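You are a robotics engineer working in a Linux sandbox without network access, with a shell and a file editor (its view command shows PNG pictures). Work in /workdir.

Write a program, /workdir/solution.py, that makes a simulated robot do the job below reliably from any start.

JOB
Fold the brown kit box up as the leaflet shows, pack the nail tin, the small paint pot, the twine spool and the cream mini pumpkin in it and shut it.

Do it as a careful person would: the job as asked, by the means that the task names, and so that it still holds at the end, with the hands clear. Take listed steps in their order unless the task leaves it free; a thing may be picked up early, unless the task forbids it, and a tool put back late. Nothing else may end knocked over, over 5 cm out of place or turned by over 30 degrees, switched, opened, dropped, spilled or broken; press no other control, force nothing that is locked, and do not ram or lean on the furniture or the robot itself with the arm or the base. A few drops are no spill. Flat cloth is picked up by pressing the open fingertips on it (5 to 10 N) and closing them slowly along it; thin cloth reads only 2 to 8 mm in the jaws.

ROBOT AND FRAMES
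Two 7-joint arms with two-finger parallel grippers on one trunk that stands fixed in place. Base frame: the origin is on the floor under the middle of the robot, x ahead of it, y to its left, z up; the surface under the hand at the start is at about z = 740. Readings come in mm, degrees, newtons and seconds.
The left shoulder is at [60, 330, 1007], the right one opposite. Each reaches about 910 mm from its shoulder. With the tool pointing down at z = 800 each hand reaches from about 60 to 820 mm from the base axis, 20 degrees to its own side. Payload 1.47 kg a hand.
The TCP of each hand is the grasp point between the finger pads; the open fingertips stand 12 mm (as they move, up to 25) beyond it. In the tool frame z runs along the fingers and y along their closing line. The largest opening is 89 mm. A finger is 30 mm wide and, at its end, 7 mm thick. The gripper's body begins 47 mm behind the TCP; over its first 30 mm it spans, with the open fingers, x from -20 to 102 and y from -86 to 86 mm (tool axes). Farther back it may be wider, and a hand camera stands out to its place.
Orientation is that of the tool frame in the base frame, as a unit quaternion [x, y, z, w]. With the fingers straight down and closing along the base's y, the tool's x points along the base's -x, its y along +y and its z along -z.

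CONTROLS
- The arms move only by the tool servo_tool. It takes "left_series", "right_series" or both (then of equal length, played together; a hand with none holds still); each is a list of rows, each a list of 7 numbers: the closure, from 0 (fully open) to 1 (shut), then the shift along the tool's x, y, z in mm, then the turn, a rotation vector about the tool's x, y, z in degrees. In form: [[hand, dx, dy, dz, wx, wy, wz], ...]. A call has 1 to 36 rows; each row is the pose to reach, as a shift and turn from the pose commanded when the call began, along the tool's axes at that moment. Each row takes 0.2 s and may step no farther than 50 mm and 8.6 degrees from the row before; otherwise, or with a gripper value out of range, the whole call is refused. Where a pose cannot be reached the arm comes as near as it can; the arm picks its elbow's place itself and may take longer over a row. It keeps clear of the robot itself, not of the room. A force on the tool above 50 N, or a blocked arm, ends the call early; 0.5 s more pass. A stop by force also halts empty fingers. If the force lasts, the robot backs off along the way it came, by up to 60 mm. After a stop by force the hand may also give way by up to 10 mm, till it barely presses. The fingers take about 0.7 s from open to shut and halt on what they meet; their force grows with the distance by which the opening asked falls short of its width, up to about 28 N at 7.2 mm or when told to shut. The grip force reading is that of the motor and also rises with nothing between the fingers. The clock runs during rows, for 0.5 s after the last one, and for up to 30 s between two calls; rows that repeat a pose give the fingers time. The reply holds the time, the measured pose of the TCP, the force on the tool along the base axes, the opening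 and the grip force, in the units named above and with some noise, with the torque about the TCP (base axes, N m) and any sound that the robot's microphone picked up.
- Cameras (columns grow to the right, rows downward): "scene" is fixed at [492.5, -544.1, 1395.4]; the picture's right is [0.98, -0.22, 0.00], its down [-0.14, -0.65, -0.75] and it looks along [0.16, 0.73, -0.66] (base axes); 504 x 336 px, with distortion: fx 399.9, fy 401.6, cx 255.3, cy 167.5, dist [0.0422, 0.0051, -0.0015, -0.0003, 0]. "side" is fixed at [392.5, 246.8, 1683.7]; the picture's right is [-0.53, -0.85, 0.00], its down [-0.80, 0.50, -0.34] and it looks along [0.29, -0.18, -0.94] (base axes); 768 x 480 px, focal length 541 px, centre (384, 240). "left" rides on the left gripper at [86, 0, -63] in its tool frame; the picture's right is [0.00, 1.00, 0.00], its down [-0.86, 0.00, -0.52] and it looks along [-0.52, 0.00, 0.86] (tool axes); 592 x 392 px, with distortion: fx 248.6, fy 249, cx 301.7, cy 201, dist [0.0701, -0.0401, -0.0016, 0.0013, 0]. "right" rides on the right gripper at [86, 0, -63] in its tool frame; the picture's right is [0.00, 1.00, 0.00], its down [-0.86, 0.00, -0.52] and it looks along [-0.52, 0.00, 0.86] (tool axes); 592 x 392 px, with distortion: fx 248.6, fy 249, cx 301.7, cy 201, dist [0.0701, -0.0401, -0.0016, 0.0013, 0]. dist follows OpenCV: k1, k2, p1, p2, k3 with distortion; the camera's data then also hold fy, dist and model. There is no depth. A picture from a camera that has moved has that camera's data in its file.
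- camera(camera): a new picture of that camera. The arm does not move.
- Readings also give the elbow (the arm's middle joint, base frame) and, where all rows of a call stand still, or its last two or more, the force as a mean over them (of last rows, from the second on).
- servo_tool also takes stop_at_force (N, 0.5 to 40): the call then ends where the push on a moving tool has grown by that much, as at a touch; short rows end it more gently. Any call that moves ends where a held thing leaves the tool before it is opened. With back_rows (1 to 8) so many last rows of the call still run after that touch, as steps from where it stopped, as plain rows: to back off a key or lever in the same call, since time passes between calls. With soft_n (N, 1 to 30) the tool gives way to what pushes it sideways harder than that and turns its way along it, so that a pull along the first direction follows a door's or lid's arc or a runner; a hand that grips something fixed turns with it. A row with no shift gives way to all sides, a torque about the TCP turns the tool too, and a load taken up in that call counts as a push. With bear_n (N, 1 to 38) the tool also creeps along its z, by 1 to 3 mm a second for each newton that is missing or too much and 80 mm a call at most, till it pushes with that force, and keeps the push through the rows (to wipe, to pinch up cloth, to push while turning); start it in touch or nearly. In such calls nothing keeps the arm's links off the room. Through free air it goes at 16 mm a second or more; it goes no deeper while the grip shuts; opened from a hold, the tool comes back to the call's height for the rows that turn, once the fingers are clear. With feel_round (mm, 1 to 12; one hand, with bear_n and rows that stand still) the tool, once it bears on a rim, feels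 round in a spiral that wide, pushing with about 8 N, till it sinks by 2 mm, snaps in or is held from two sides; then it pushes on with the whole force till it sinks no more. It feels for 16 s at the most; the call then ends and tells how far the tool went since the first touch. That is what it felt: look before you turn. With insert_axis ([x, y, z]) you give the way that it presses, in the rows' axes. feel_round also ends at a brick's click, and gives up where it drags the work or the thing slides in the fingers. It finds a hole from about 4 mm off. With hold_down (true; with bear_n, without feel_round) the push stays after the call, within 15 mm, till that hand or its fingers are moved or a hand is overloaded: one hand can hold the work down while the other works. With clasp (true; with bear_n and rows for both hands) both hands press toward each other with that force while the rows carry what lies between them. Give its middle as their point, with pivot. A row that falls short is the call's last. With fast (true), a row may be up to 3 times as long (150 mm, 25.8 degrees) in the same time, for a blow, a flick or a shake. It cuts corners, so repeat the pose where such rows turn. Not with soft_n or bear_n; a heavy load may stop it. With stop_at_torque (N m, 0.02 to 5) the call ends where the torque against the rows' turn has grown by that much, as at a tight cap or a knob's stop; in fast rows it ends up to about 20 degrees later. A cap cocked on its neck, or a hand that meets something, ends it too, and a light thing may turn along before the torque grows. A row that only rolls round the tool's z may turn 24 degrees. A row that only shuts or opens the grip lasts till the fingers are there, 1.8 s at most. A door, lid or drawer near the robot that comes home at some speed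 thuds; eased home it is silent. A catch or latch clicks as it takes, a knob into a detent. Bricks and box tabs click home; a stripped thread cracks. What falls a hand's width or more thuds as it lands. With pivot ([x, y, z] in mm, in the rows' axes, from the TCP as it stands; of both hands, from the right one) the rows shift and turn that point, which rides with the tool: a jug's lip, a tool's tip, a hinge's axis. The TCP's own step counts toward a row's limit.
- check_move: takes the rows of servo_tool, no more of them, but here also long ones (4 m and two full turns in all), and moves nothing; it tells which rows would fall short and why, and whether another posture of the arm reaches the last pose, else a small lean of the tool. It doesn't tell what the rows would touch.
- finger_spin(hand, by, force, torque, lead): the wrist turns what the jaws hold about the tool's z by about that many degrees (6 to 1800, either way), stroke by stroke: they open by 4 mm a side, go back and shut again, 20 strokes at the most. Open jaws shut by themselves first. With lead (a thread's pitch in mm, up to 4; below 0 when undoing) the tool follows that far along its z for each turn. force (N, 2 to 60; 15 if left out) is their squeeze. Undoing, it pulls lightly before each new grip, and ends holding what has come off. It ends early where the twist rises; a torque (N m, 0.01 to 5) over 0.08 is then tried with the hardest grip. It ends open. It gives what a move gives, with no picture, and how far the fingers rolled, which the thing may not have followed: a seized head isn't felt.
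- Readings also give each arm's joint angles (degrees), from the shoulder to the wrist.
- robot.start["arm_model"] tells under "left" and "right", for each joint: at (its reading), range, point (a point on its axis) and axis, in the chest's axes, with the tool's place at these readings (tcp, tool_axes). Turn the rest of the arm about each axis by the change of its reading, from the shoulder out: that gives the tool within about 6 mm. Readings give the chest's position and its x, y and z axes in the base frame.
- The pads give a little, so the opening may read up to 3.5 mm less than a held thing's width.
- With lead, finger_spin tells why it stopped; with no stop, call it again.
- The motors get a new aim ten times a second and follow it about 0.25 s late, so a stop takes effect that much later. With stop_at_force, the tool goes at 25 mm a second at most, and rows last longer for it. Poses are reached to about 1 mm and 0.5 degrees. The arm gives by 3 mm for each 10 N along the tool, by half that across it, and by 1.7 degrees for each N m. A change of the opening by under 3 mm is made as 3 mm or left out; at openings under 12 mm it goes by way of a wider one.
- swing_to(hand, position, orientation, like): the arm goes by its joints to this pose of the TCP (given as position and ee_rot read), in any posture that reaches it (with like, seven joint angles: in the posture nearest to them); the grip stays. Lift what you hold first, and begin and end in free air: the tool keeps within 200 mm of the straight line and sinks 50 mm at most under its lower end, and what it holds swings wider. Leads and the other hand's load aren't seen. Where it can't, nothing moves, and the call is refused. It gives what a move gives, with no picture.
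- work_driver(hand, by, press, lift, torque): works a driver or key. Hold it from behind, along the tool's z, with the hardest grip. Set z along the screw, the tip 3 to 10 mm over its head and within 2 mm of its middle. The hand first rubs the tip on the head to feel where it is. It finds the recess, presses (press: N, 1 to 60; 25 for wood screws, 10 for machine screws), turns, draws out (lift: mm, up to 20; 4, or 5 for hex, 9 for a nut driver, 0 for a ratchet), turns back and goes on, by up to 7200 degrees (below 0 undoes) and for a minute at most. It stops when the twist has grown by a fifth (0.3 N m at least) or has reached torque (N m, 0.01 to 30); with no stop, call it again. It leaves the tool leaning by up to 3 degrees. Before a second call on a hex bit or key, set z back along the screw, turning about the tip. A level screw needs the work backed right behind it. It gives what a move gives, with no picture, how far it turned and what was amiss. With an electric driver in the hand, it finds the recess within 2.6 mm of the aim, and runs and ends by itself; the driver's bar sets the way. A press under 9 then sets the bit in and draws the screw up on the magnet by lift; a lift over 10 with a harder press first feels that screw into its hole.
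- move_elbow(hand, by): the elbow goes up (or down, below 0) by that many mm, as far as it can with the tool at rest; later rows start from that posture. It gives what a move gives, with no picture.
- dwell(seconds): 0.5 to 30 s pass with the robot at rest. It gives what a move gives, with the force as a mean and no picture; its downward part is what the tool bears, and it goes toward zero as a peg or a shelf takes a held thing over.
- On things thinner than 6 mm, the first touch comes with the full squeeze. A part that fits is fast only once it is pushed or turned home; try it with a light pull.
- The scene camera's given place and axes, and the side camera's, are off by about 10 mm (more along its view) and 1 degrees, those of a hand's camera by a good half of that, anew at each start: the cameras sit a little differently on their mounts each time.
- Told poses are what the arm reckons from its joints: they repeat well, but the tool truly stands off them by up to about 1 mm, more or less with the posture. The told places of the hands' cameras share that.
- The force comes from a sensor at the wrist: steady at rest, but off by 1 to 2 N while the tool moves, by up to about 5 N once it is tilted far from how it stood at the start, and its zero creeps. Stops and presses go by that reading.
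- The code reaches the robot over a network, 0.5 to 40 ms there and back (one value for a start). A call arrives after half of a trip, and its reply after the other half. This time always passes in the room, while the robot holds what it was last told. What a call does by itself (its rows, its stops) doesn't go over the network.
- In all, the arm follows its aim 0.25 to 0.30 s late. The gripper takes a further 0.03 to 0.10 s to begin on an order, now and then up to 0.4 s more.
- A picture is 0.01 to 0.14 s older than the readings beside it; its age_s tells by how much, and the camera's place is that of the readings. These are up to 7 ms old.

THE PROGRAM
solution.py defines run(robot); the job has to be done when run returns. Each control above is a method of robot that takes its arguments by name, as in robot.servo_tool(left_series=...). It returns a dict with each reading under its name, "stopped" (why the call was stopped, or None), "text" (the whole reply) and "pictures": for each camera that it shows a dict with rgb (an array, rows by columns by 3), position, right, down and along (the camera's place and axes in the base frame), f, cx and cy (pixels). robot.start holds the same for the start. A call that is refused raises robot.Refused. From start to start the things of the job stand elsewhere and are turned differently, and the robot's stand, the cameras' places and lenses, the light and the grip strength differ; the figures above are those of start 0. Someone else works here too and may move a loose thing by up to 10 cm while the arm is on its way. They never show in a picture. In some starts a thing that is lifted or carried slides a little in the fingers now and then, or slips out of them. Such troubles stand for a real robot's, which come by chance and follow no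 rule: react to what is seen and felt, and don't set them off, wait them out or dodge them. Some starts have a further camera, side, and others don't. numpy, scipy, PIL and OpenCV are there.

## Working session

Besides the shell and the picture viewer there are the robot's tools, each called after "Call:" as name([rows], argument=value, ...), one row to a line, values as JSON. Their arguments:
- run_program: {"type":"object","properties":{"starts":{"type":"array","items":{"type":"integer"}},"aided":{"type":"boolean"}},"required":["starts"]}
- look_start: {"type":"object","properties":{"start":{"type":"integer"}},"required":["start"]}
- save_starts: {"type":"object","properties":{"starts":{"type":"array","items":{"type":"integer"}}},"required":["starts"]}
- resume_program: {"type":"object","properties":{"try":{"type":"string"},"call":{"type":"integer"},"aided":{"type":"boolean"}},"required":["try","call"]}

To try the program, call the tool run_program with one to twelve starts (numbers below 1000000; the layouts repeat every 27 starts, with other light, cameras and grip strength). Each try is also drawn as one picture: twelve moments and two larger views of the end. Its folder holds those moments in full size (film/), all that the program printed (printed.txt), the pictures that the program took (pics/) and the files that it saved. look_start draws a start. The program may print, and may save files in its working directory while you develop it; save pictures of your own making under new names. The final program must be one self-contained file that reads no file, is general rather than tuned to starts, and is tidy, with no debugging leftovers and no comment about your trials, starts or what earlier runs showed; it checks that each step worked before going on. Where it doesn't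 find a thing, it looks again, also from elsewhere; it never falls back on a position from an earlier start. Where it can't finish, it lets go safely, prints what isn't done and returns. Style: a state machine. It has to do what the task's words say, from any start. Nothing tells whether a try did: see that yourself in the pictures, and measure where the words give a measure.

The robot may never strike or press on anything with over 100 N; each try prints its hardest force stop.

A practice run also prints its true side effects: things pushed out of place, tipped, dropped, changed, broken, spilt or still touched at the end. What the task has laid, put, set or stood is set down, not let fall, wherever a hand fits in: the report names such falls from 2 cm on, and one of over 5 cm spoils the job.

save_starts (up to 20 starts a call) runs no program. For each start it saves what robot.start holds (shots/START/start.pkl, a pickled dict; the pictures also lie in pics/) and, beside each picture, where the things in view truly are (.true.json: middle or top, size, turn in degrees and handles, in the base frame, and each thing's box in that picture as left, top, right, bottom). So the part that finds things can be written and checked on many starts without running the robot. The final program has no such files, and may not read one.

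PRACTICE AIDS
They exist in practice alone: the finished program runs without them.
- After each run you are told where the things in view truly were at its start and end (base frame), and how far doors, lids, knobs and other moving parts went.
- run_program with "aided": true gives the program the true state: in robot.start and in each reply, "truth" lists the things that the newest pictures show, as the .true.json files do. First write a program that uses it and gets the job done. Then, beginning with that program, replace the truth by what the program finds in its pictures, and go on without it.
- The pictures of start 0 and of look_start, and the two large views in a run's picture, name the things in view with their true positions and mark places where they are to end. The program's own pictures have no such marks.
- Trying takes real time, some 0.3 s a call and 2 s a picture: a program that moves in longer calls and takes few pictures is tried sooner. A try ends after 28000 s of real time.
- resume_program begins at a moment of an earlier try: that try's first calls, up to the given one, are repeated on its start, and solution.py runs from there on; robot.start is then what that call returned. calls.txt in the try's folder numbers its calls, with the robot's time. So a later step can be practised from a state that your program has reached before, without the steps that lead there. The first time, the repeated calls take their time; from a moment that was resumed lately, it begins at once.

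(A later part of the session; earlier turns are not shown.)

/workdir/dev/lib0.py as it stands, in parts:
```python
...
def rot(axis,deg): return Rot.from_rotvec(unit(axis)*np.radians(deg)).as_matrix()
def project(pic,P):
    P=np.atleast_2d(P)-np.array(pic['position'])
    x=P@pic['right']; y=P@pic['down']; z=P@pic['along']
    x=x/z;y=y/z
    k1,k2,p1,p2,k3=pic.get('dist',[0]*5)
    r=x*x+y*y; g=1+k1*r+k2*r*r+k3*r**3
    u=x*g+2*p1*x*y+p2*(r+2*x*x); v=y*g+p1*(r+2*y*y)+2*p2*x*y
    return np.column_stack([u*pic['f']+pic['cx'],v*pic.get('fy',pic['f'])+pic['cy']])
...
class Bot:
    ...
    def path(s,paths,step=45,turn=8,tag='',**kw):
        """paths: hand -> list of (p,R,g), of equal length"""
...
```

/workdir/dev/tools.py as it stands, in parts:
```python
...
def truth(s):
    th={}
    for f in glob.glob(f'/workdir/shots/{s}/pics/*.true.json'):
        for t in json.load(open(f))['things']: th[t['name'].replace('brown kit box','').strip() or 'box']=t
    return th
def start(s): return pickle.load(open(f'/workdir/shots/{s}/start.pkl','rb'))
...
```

```bash
cd /workdir && cat dev/tools.py dev/lib0.py | head -120; python3 - <<'EOF'
import pickle,numpy as np
np.set_printoptions(precision=2,suppress=True,linewidth=200)
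for s in range(0,27,2):
    d=pickle.load(open(f'/workdir/shots/{s}/start.pkl','rb')); p=d['pictures']
    print(s,*[f"{c} {np.round(p[c]['position'])} f{p[c]['f']:.0f} {p[c]['rgb'].shape[:2]}" for c in ('scene','side')], np.round(d['left_position']),np.round(d['right_position']),p['left']['f'],p['left']['rgb'].shape[:2])
print({k:(v if k!='rgb' else v.shape) for k,v in p['left'].items()}); print({k:(v if k!='rgb' else v.shape) for k,v in p['side'].items()})
EOF
```

```text
import sys,json,glob; sys.path.insert(0,'/workdir/dev')
from lib0 import *
def truth(s):
    th={}
    for f in glob.glob(f'/workdir/shots/{s}/pics/*.true.json'):
        for t in json.load(open(f))['things']: th[t['name'].replace('brown kit box','').strip() or 'box']=t
    return th
def start(s): return pickle.load(open(f'/workdir/shots/{s}/start.pkl','rb'))
def topview(pic,S=.5,z=741,x=(300,1000),y=(-550,700)):
    xs=np.arange(x[1],x[0],-1/S); ys=np.arange(y[1],y[0],-1/S)
    X,Y=np.meshgrid(xs,ys,indexing='ij'); P=np.stack([X,Y,0*X+z],-1).reshape(-1,3)
    uv=project(pic,P).reshape(*X.shape,2).astype(np.float32)
    im=cv2.remap(pic['rgb'][...,::-1].copy(),uv[...,0],uv[...,1],cv2.INTER_LINEAR)
    for xx in range(x[0],x[1],100): cv2.line(im,(0,int((x[1]-xx)*S)),(im.shape[1],int((x[1]-xx)*S)),(255,0,0),1); cv2.putText(im,str(xx),(0,int((x[1]-xx)*S)),0,.4,(255,0,0))
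    for yy in range(-400,y[1],200): cv2.line(im,(int((y[1]-yy)*S),0),(int((y[1]-yy)*S),im.shape[0]),(255,0,0),1); cv2.putText(im,str(yy),(int((y[1]-yy)*S),10),0,.4,(255,0,0))
    return im
def sheet(ims,n):
    ims=list(ims)+[ims[0]*0]*(-len(ims)%n)
    return np.vstack([np.hstack(ims[i:i+n]) for i in range(0,len(ims),n)])
import numpy as np, cv2, pickle
from scipy.spatial.transform import Rotation as Rot, Slerp
np.set_printoptions(precision=1, suppress=True, linewidth=200)
def unit(v):
    v=np.asarray(v,float); return v/np.linalg.norm(v)
def frame(z,y):
    z=unit(z); y=np.asarray(y,float); y=unit(y-z*(y@z)); return np.column_stack([np.cross(y,z),y,z])
def frame_zx(z,x):
    z=unit(z); x=np.asarray(x,float); x=unit(x-z*(x@z)); return np.column_stack([x,np.cross(z,x),z])
def rot(axis,deg): return Rot.from_rotvec(unit(axis)*np.radians(deg)).as_matrix()
def project(pic,P):
    P=np.atleast_2d(P)-np.array(pic['position'])
    x=P@pic['right']; y=P@pic['down']; z=P@pic['along']
    x=x/z;y=y/z
    k1,k2,p1,p2,k3=pic.get('dist',[0]*5)
    r=x*x+y*y; g=1+k1*r+k2*r*r+k3*r**3
    u=x*g+2*p1*x*y+p2*(r+2*x*x); v=y*g+p1*(r+2*y*y)+2*p2*x*y
    return np.column_stack([u*pic['f']+pic['cx'],v*pic.get('fy',pic['f'])+pic['cy']])
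def rays(pic,uv):
    K=np.array([[pic['f'],0,pic['cx']],[0,pic.get('fy',pic['f']),pic['cy']],[0,0,1.]])
    n=cv2.undistortPoints(np.atleast_2d(uv).astype(float).reshape(-1,1,2),K,np.array(pic.get('dist',[0]*5),float)).reshape(-1,2)
    return n[:,:1]*pic['right']+n[:,1:]*pic['down']+np.array(pic['along'])
def on_plane(pic,uv,z):
    d=rays(pic,uv); o=np.array(pic['position']); return o+d*((z-o[2])/d[:,2:])

HANDS=('left','right')
CAM=np.array([86.,0,-63])
def tip_z(g):
    w=88.9*(1-g); s=(w/2+26.0-35)/55.0
    return 59.1+55*np.sqrt(1-s*s)+61-150
class Bot:
    def __init__(s,robot):
        s.r=robot; s.last=robot.start; s.cmd={}; s.grip={}; s.n=0
        for h in HANDS:
            s.cmd[h]=s.pose(h); s.grip[h]=float(np.clip(1-s.last[h+'_gripper_width']/88.8,0,1))
            if s.grip[h]>.97: s.grip[h]=1.
        s.th={}; s.take(robot.start); s.B=None
    def take(s,rep):
        t=rep.get('truth')
        if t:
            if isinstance(t,dict): t=t.get('things',t)
            for x in t: s.th[x['name'].replace('brown kit box','').strip() or 'box']=dict(x,seen=rep.get('time',s.last['time']))
    def box(s):
        b=s.th['box']; s.B=(np.array([b['centre'][0],b['centre'][1],740.]),rot([0,0,1],b['yaw'])); return s.B
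    def W(s,p): return s.B[0]+s.B[1]@np.asarray(p,float)
    def V(s,v): return s.B[1]@np.asarray(v,float)
    def pose(s,h): return np.array(s.last[h+'_position'],float),Rot.from_quat(s.last[h+'_ee_rot']).as_matrix()
    def tip(s,h):
        p,R=s.pose(h); return s.B[1].T@(p+R[:,2]*tip_z(1-s.last[h+'_gripper_width']/88.9)-s.B[0])
    def force(s,h): return s.B[1].T@np.array(s.last[h+'_force'])
    def log(s,tag,hs=HANDS):
        o=f"{s.n} {s.last['time']:.1f} {tag}"
        for h in hs:
            if s.B is not None: o+=f" | {h[0]} tip{s.tip(h)} F{s.force(h)} w{s.last[h+'_gripper_width']}"
            else: o+=f" | {h[0]} {s.pose(h)[0]}"
        extra=[l for l in s.last['text'].split('\n') if not l.startswith(('left_','right_','time','chest')) and 'joints allow' not in l]
        print(o,*[e[:170] for e in extra])
    def path(s,paths,step=45,turn=8,tag='',**kw):
        """paths: hand -> list of (p,R,g), of equal length"""
        hs=list(paths); dense={h:[] for h in hs}; prev={h:(*s.cmd[h],s.grip[h]) for h in hs}
        for i in range(len(paths[hs[0]])):
            n=1; cur={}
            for h in hs:
                p,R,g=paths[h][i]; p0,R0,g0=prev[h]
                p=p0 if p is None else np.array(p,float); R=R0 if R is None else R; g=g0 if g is None else g
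                rv=Rot.from_matrix(R0.T@R).as_rotvec(); cur[h]=(p,R,g,rv)
                n=int(max(n,np.ceil(np.linalg.norm(p-p0)/step),np.ceil(np.degrees(np.linalg.norm(rv))/turn)))
            for h in hs:
                p,R,g,rv=cur[h]; p0,R0,g0=prev[h]
                for k in range(1,n+1): dense[h].append((p0+(p-p0)*k/n,R0@Rot.from_rotvec(rv*k/n).as_matrix(),g))
                prev[h]=(p,R,g)
        N=len(dense[hs[0]]); i=0
        while i<N:
            j=i; rows={h:[] for h in hs}
            while j<N and j-i<36:
                new={h:[dense[h][j][2],*(s.cmd[h][1].T@(dense[h][j][0]-s.cmd[h][0])),*Rot.from_matrix(s.cmd[h][1].T@dense[h][j][1]).as_rotvec(degrees=True)] for h in hs}
                if j>i and any(np.linalg.norm(new[h][4:])>150 or np.linalg.norm(np.subtract(new[h][4:],rows[h][-1][4:]))>8.55 for h in hs): break
                for h in hs: rows[h].append([float(v) for v in new[h]])
                j+=1
            s.last=s.r.servo_tool(**{h+'_series':rows[h] for h in hs},**kw); s.n+=1; s.take(s.last)
            bad=s.last['stopped'] or 'out of reach' in s.last['text'] or kw.get('bear_n') or kw.get('soft_n')
            for h in hs:
                s.cmd[h]=s.pose(h) if bad else dense[h][j-1][:2]; s.grip[h]=dense[h][j-1][2]
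            i=j
            if bad or i==N: s.log(tag,hs)
            if bad: break
        return s.last
    def go(s,h,p,R=None,g=None,**kw): return s.path({h:[(p,R,g)]},**kw)
    def tp(s,h,tip,R=None,g=None):
        """box-frame fingertip pose -> waypoint"""
        Rw=s.cmd[h][1] if R is None else s.B[1]@R
        return (s.W(tip)-Rw[:,2]*tip_z(s.grip[h] if g is None else g),Rw,g)
    def tgo(s,h,tip,R=None,g=None,**kw): return s.path({h:[s.tp(h,tip,R,g)]},**kw)
    def swing(s,h,p,R,like=None):
        kw={} if like is None else dict(like=list(map(float,like)))
        s.last=s.r.swing_to(hand=h,position=list(map(float,p)),orientation=list(map(float,Rot.from_matrix(R).as_quat())),**kw); s.n+=1
        s.cmd[h]=s.pose(h); s.log('swing '+str(np.array(s.last[h+'_joint angles'])),[h])
    def snap(s,c,name=None):
        rep=s.r.camera(camera=c); s.n+=1; s.take(rep); pic=rep['pictures'][c]
        if name: pickle.dump(dict(pic,state={k:v for k,v in s.last.items() if k!='pictures'},truth=rep.get('truth')),open(name+'.pkl','wb'))
        s.seen=rep
0 scene [ 492. -544. 1395.] f400 (336, 504) side [ 392.  247. 1684.] f541 (480, 768) [ 441.  301. 1039.] [ 449. -111. 1017.] 248.6 (392, 592)
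2 scene [ 322. -682. 1688.] f443 (336, 504) side [ 424.   16. 1701.] f550 (480, 768) [ 402.  308. 1036.] [ 380.  -92. 1060.] 248.6 (392, 592)
4 scene [ 460. -579. 1322.] f343 (336, 504) side [ 296.   74. 1662.] f576 (480, 768) [ 412.  274. 1020.] [ 494.  -88. 1039.] 248.6 (392, 592)
6 scene [ 342.  787. 1314.] f364 (336, 504) side [ 463. -188. 1692.] f659 (480, 768) [ 422.  192. 1007.] [ 446. -122. 1054.] 248.6 (392, 592)
8 scene [ 186. 1134. 1533.] f443 (336, 504) side [ 429.   39. 1725.] f545 (480, 768) [ 403.  320. 1065.] [ 447. -118. 1030.] 248.6 (392, 592)
10 scene [ 426. -545. 1363.] f354 (336, 504) side [ 433.  -51. 1697.] f592 (480, 768) [ 442.  300. 1038.] [ 440. -146. 1002.] 248.6 (392, 592)
12 scene [ 289.  658. 1369.] f320 (336, 504) side [ 458. -153. 1728.] f592 (480, 768) [ 435.  160. 1005.] [ 407. -222. 1026.] 248.6 (392, 592)
14 scene [ 522. -389. 1572.] f340 (336, 504) side [ 350.  196. 1666.] f535 (480, 768) [463. 267. 992.] [ 449. -115. 1035.] 248.6 (392, 592)
16 scene [ 350.  642. 1473.] f305 (336, 504) side [ 472.   67. 1742.] f545 (480, 768) [473. 249. 987.] [ 461. -224.  995.] 248.6 (392, 592)
18 scene [ 596.  778. 1423.] f334 (336, 504) side [ 533.  184. 1712.] f620 (480, 768) [ 376.  269. 1082.] [ 388.  -50. 1080.] 248.6 (392, 592)
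20 scene [ 322. 1017. 1570.] f443 (336, 504) side [ 204. -126. 2009.] f659 (480, 768) [ 377.  268. 1081.] [ 618. -200.  979.] 248.6 (392, 592)
22 scene [ 294. -603. 1848.] f443 (336, 504) side [ 417.  144. 1689.] f584 (480, 768) [ 421.  192. 1051.] [ 366. -139. 1078.] 248.6 (392, 592)
24 scene [ 481.  473. 1638.] f315 (336, 504) side [ 364. -275. 1845.] f659 (480, 768) [ 403.  228. 1046.] [ 455. -662. 1006.] 248.6 (392, 592)
26 scene [ 474.  755. 1390.] f425 (336, 504) side [ 495.  244. 1735.] f659 (480, 768) [564. 318. 978.] [ 447. -120. 1025.] 248.6 (392, 592)
{'position': array([ 477.1,  317.5, 1041.8]), 'right': array([-0.,  1., -0.]), 'down': array([0.86, 0.  , 0.52]), 'along': array([ 0.52, -0.  , -0.86]), 'f': 248.6, 'cx': 301.7, 'cy': 201.0, 'fy': 249.0, 'dist': array([ 0.07, -0.04, -0.  ,  0.  ,  0.  ]), 'model': 'radial', 'age_s': 0.035, 'rgb': (392, 592, 3)}
{'position': array([ 495. ,  243.8, 1735.3]), 'right': array([-0.74, -0.67,  0.  ]), 'down': array([-0.65,  0.72, -0.24]), 'along': array([ 0.16, -0.18, -0.97]), 'f': 659.4, 'cx': 384.0, 'cy': 240.0, 'age_s': 0.044, 'rgb': (480, 768, 3)}
```

```bash
cd /workdir && python3 - <<'EOF'
import pickle,numpy as np,cv2
rows=[]
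for s in (1,4,8,12,19,23):
    p=pickle.load(open(f'/workdir/shots/{s}/start.pkl','rb'))['pictures']
    rows.append(np.hstack([cv2.resize(p[c]['rgb'][:,:,::-1],(450,300),interpolation=cv2.INTER_AREA) for c in ('scene','side','left','right')]))
cv2.imwrite('pics/a.png',np.vstack(rows))
EOF
```

```text
(no output)
```

View /workdir/pics/a.png

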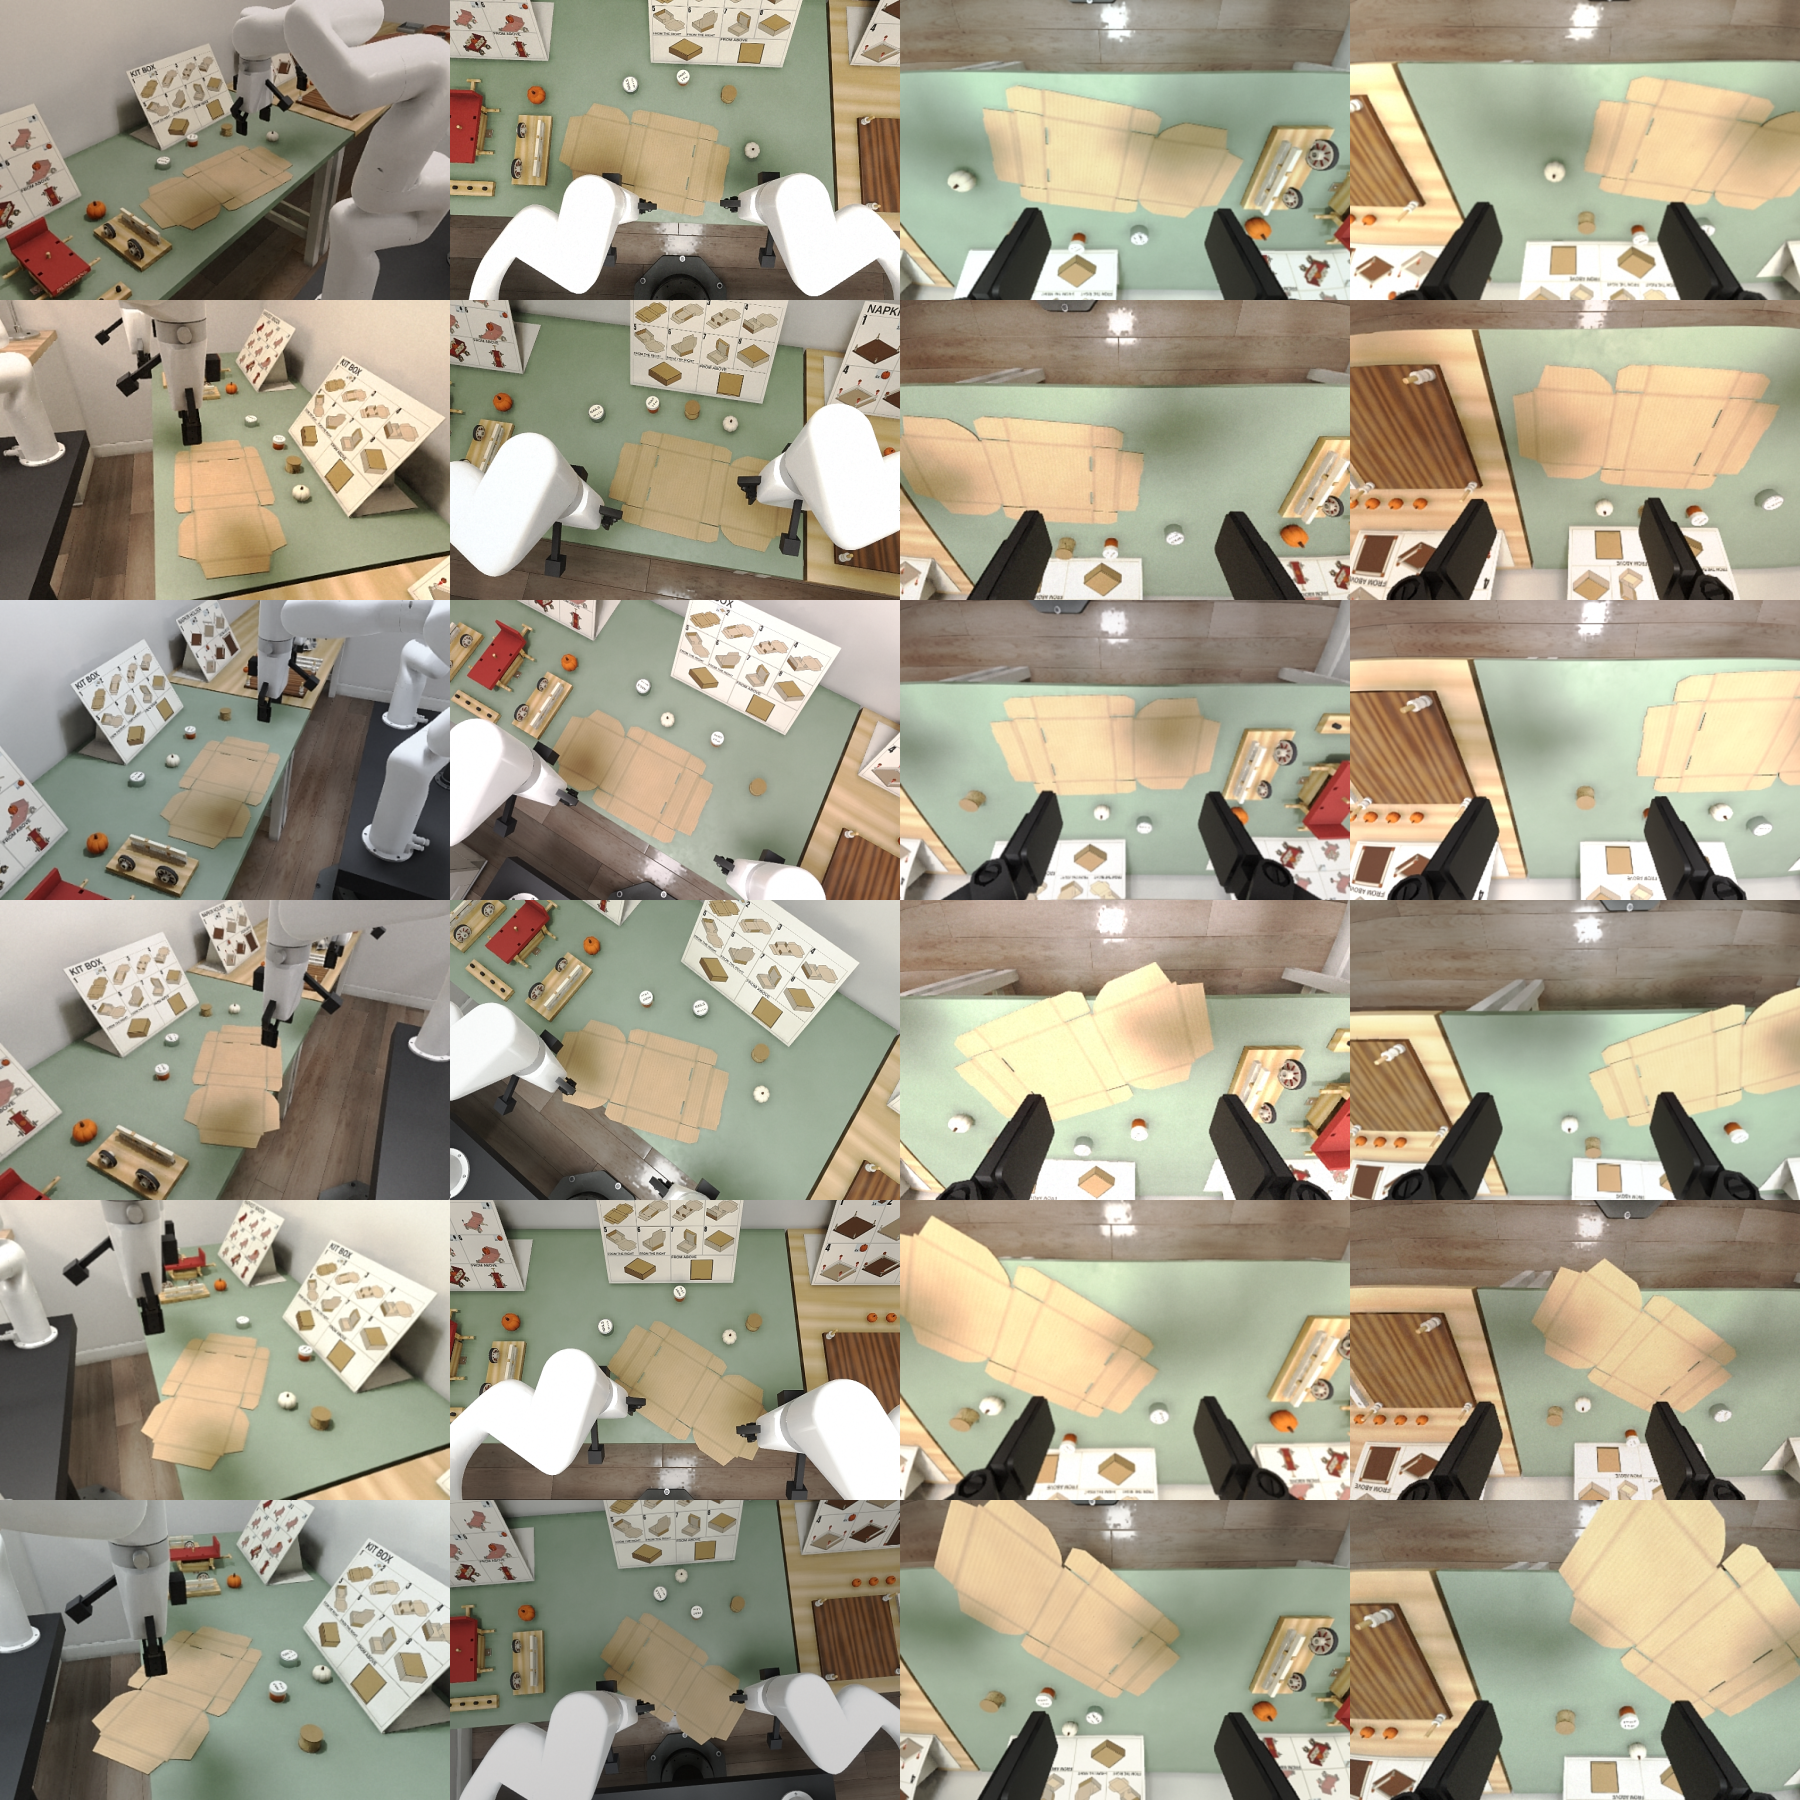

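```bash
cd /workdir && python3 - <<'EOF'
import sys; sys.path.insert(0,'dev')
from tools import *
print([ (truth(s)['box']['centre'][2]) for s in range(27)])
rows=[]
for s,c,(x,y) in ((12,'left',(200,70)),(19,'right',(150,40)),(4,'left',(150,130))):
    im=start(s)['pictures'][c]['rgb'][y:y+160,x:x+200].astype(np.float32)
    R,G,B=im.transpose(2,0,1)
    ch=[(R-B)*2+60,(R-B)/np.sqrt(R+B+20)*40+60,(R-G)*3+128]
    rows.append(np.hstack([cv2.resize(v,None,fx=2.4,fy=2.4,interpolation=cv2.INTER_NEAREST) for v in [im[...,::-1]]+[np.dstack([v]*3) for v in ch]]))
cv2.imwrite('pics/a.png',np.vstack(rows).clip(0,255))
EOF
```

```text
[741.0, 741.0, 741.0, 741.0, 741.0, 741.0, 741.0, 741.0, 741.0, 741.0, 741.0, 741.0, 741.0, 741.0, 741.0, 741.0, 741.0, 741.0, 741.0, 741.0, 741.0, 741.0, 741.0, 741.0, 741.0, 741.0, 741.0][ WARN:0@0.497] global loadsave.cpp:1063 imwrite_ Unsupported depth image for selected encoder is fallbacked to CV_8U.
```

View /workdir/pics/a.png

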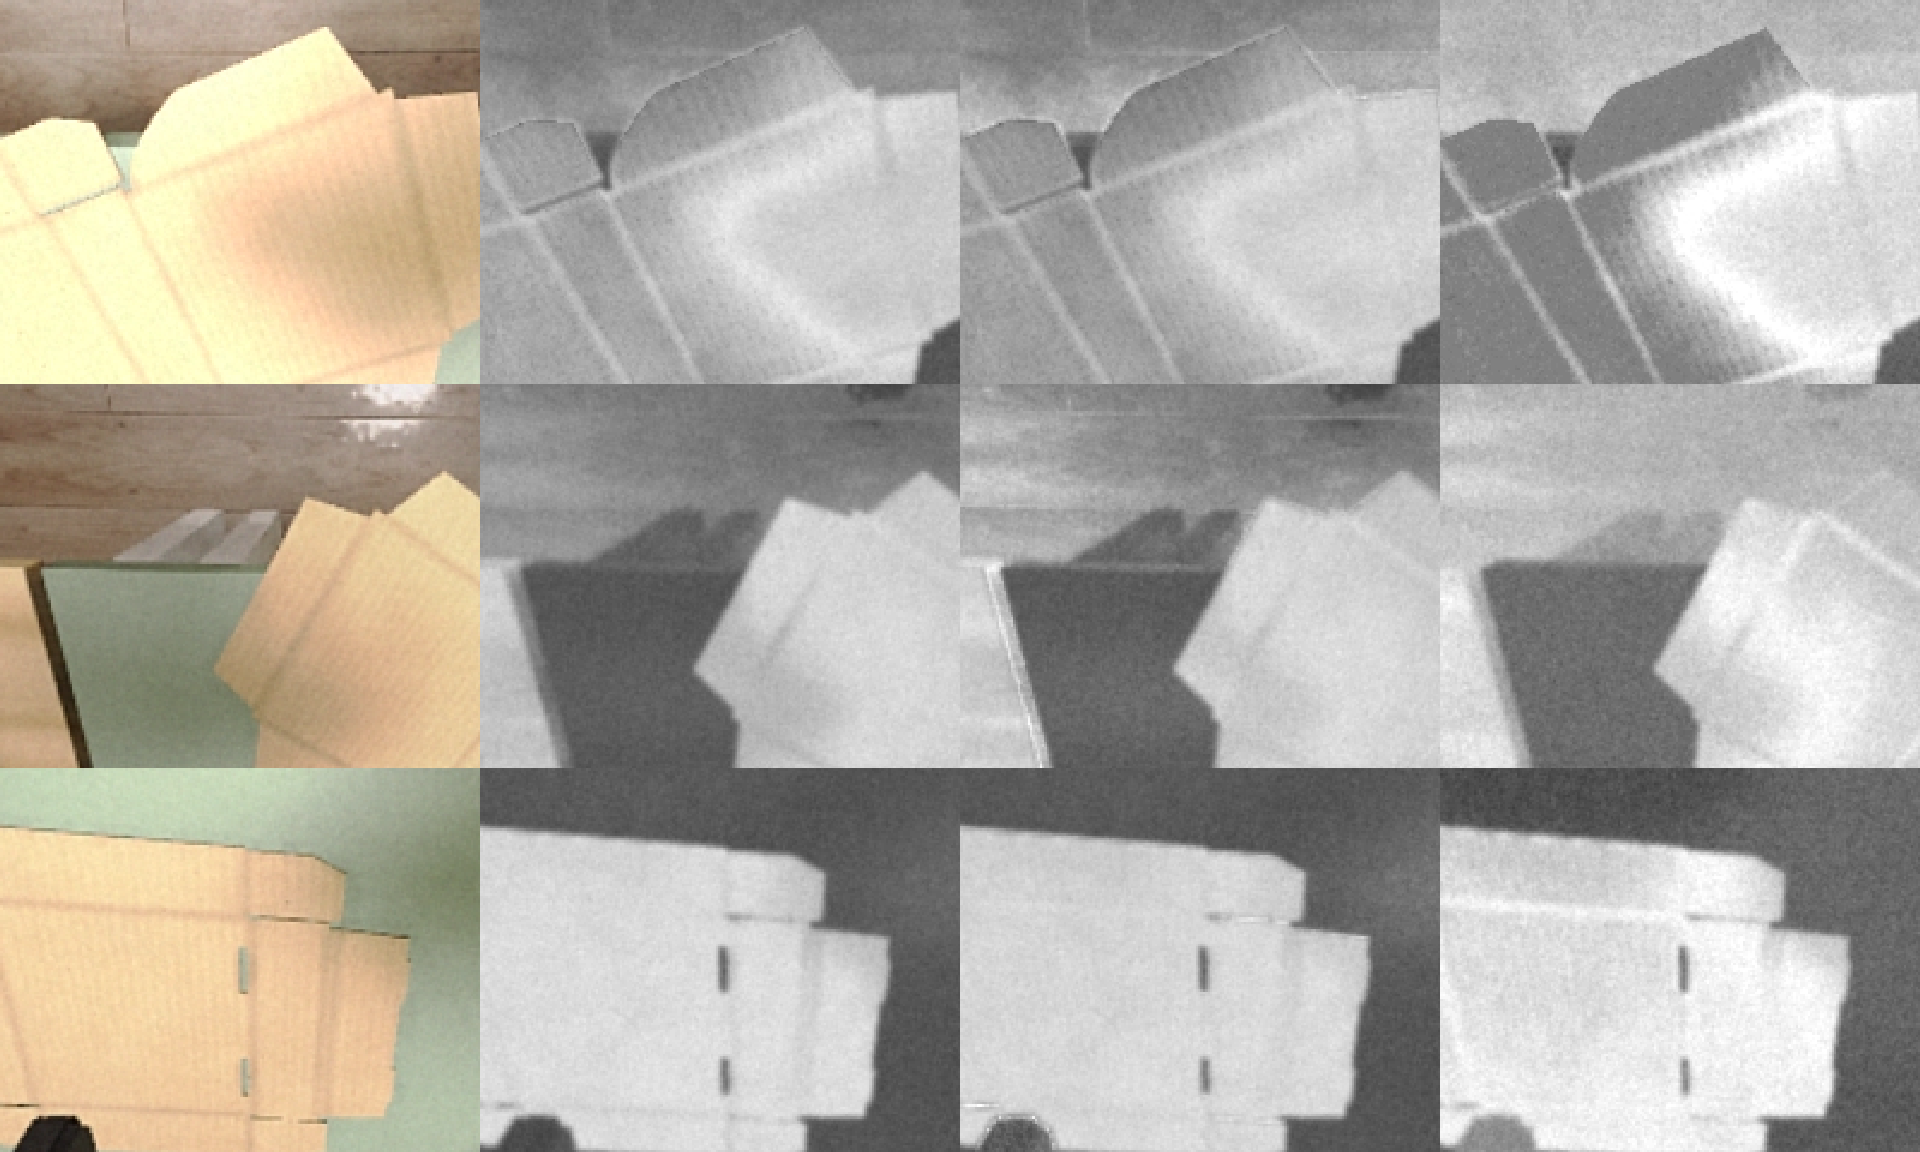

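```bash
cd /workdir && python3 - <<'EOF'
import sys; sys.path.insert(0,'dev')
from tools import *
np.set_printoptions(precision=2)
S={c:[] for c in ('scene','side','left','right')}
for s in range(27):
    t=truth(s); b=t['box']; P=start(s)['pictures']
    R=rot([0,0,1],b['yaw'])
    for c,p in P.items():
        def col(pts):
            uv=project(p,pts).round().astype(int); h,w=p['rgb'].shape[:2]; ok=(uv[:,0]>2)&(uv[:,0]<w-2)&(uv[:,1]>2)&(uv[:,1]<h-2)
            return cv2.blur(p['rgb'],(3,3))[uv[ok,1],uv[ok,0]].astype(float)
        g=np.array([[u,v,0] for u in range(-60,61,20) for v in range(-60,260,20)])@R.T+b['centre']
        card=col(g)
        g=np.array([[x,y,740] for x in range(470,860,20) for y in range(-230,370,20)])
        tab=col(g); tab=tab[(tab[:,1]>tab[:,0]+3)&(tab[:,1]>50)]
        card=card[(card[:,0]-card[:,2]>25)]
        if len(card)>10 and len(tab)>30:
            f=lambda a:[np.median(a[:,1]),np.median((a[:,1]-a[:,0])/a[:,1]),np.median((a[:,1]-a[:,2])/a[:,1])]
            S[c].append(f(tab)+f(card))
for c,v in S.items():
    v=np.array(v); print(c,len(v),'min',v.min(0),'max',v.max(0))
EOF
```

```text
scene 25 min [131.     0.03   0.05 136.    -0.25   0.13] max [180.     0.14   0.17 201.    -0.08   0.25]
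side 25 min [128.     0.03   0.05 136.    -0.24   0.13] max [189.     0.17   0.18 205.    -0.04   0.26]
left 27 min [67.    0.04  0.08 80.5  -0.17  0.17] max [232.     0.14   0.18 254.     0.     0.25]
right 26 min [169.     0.04   0.08 189.    -0.19   0.18] max [227.     0.11   0.2  240.     0.06   0.26]
```

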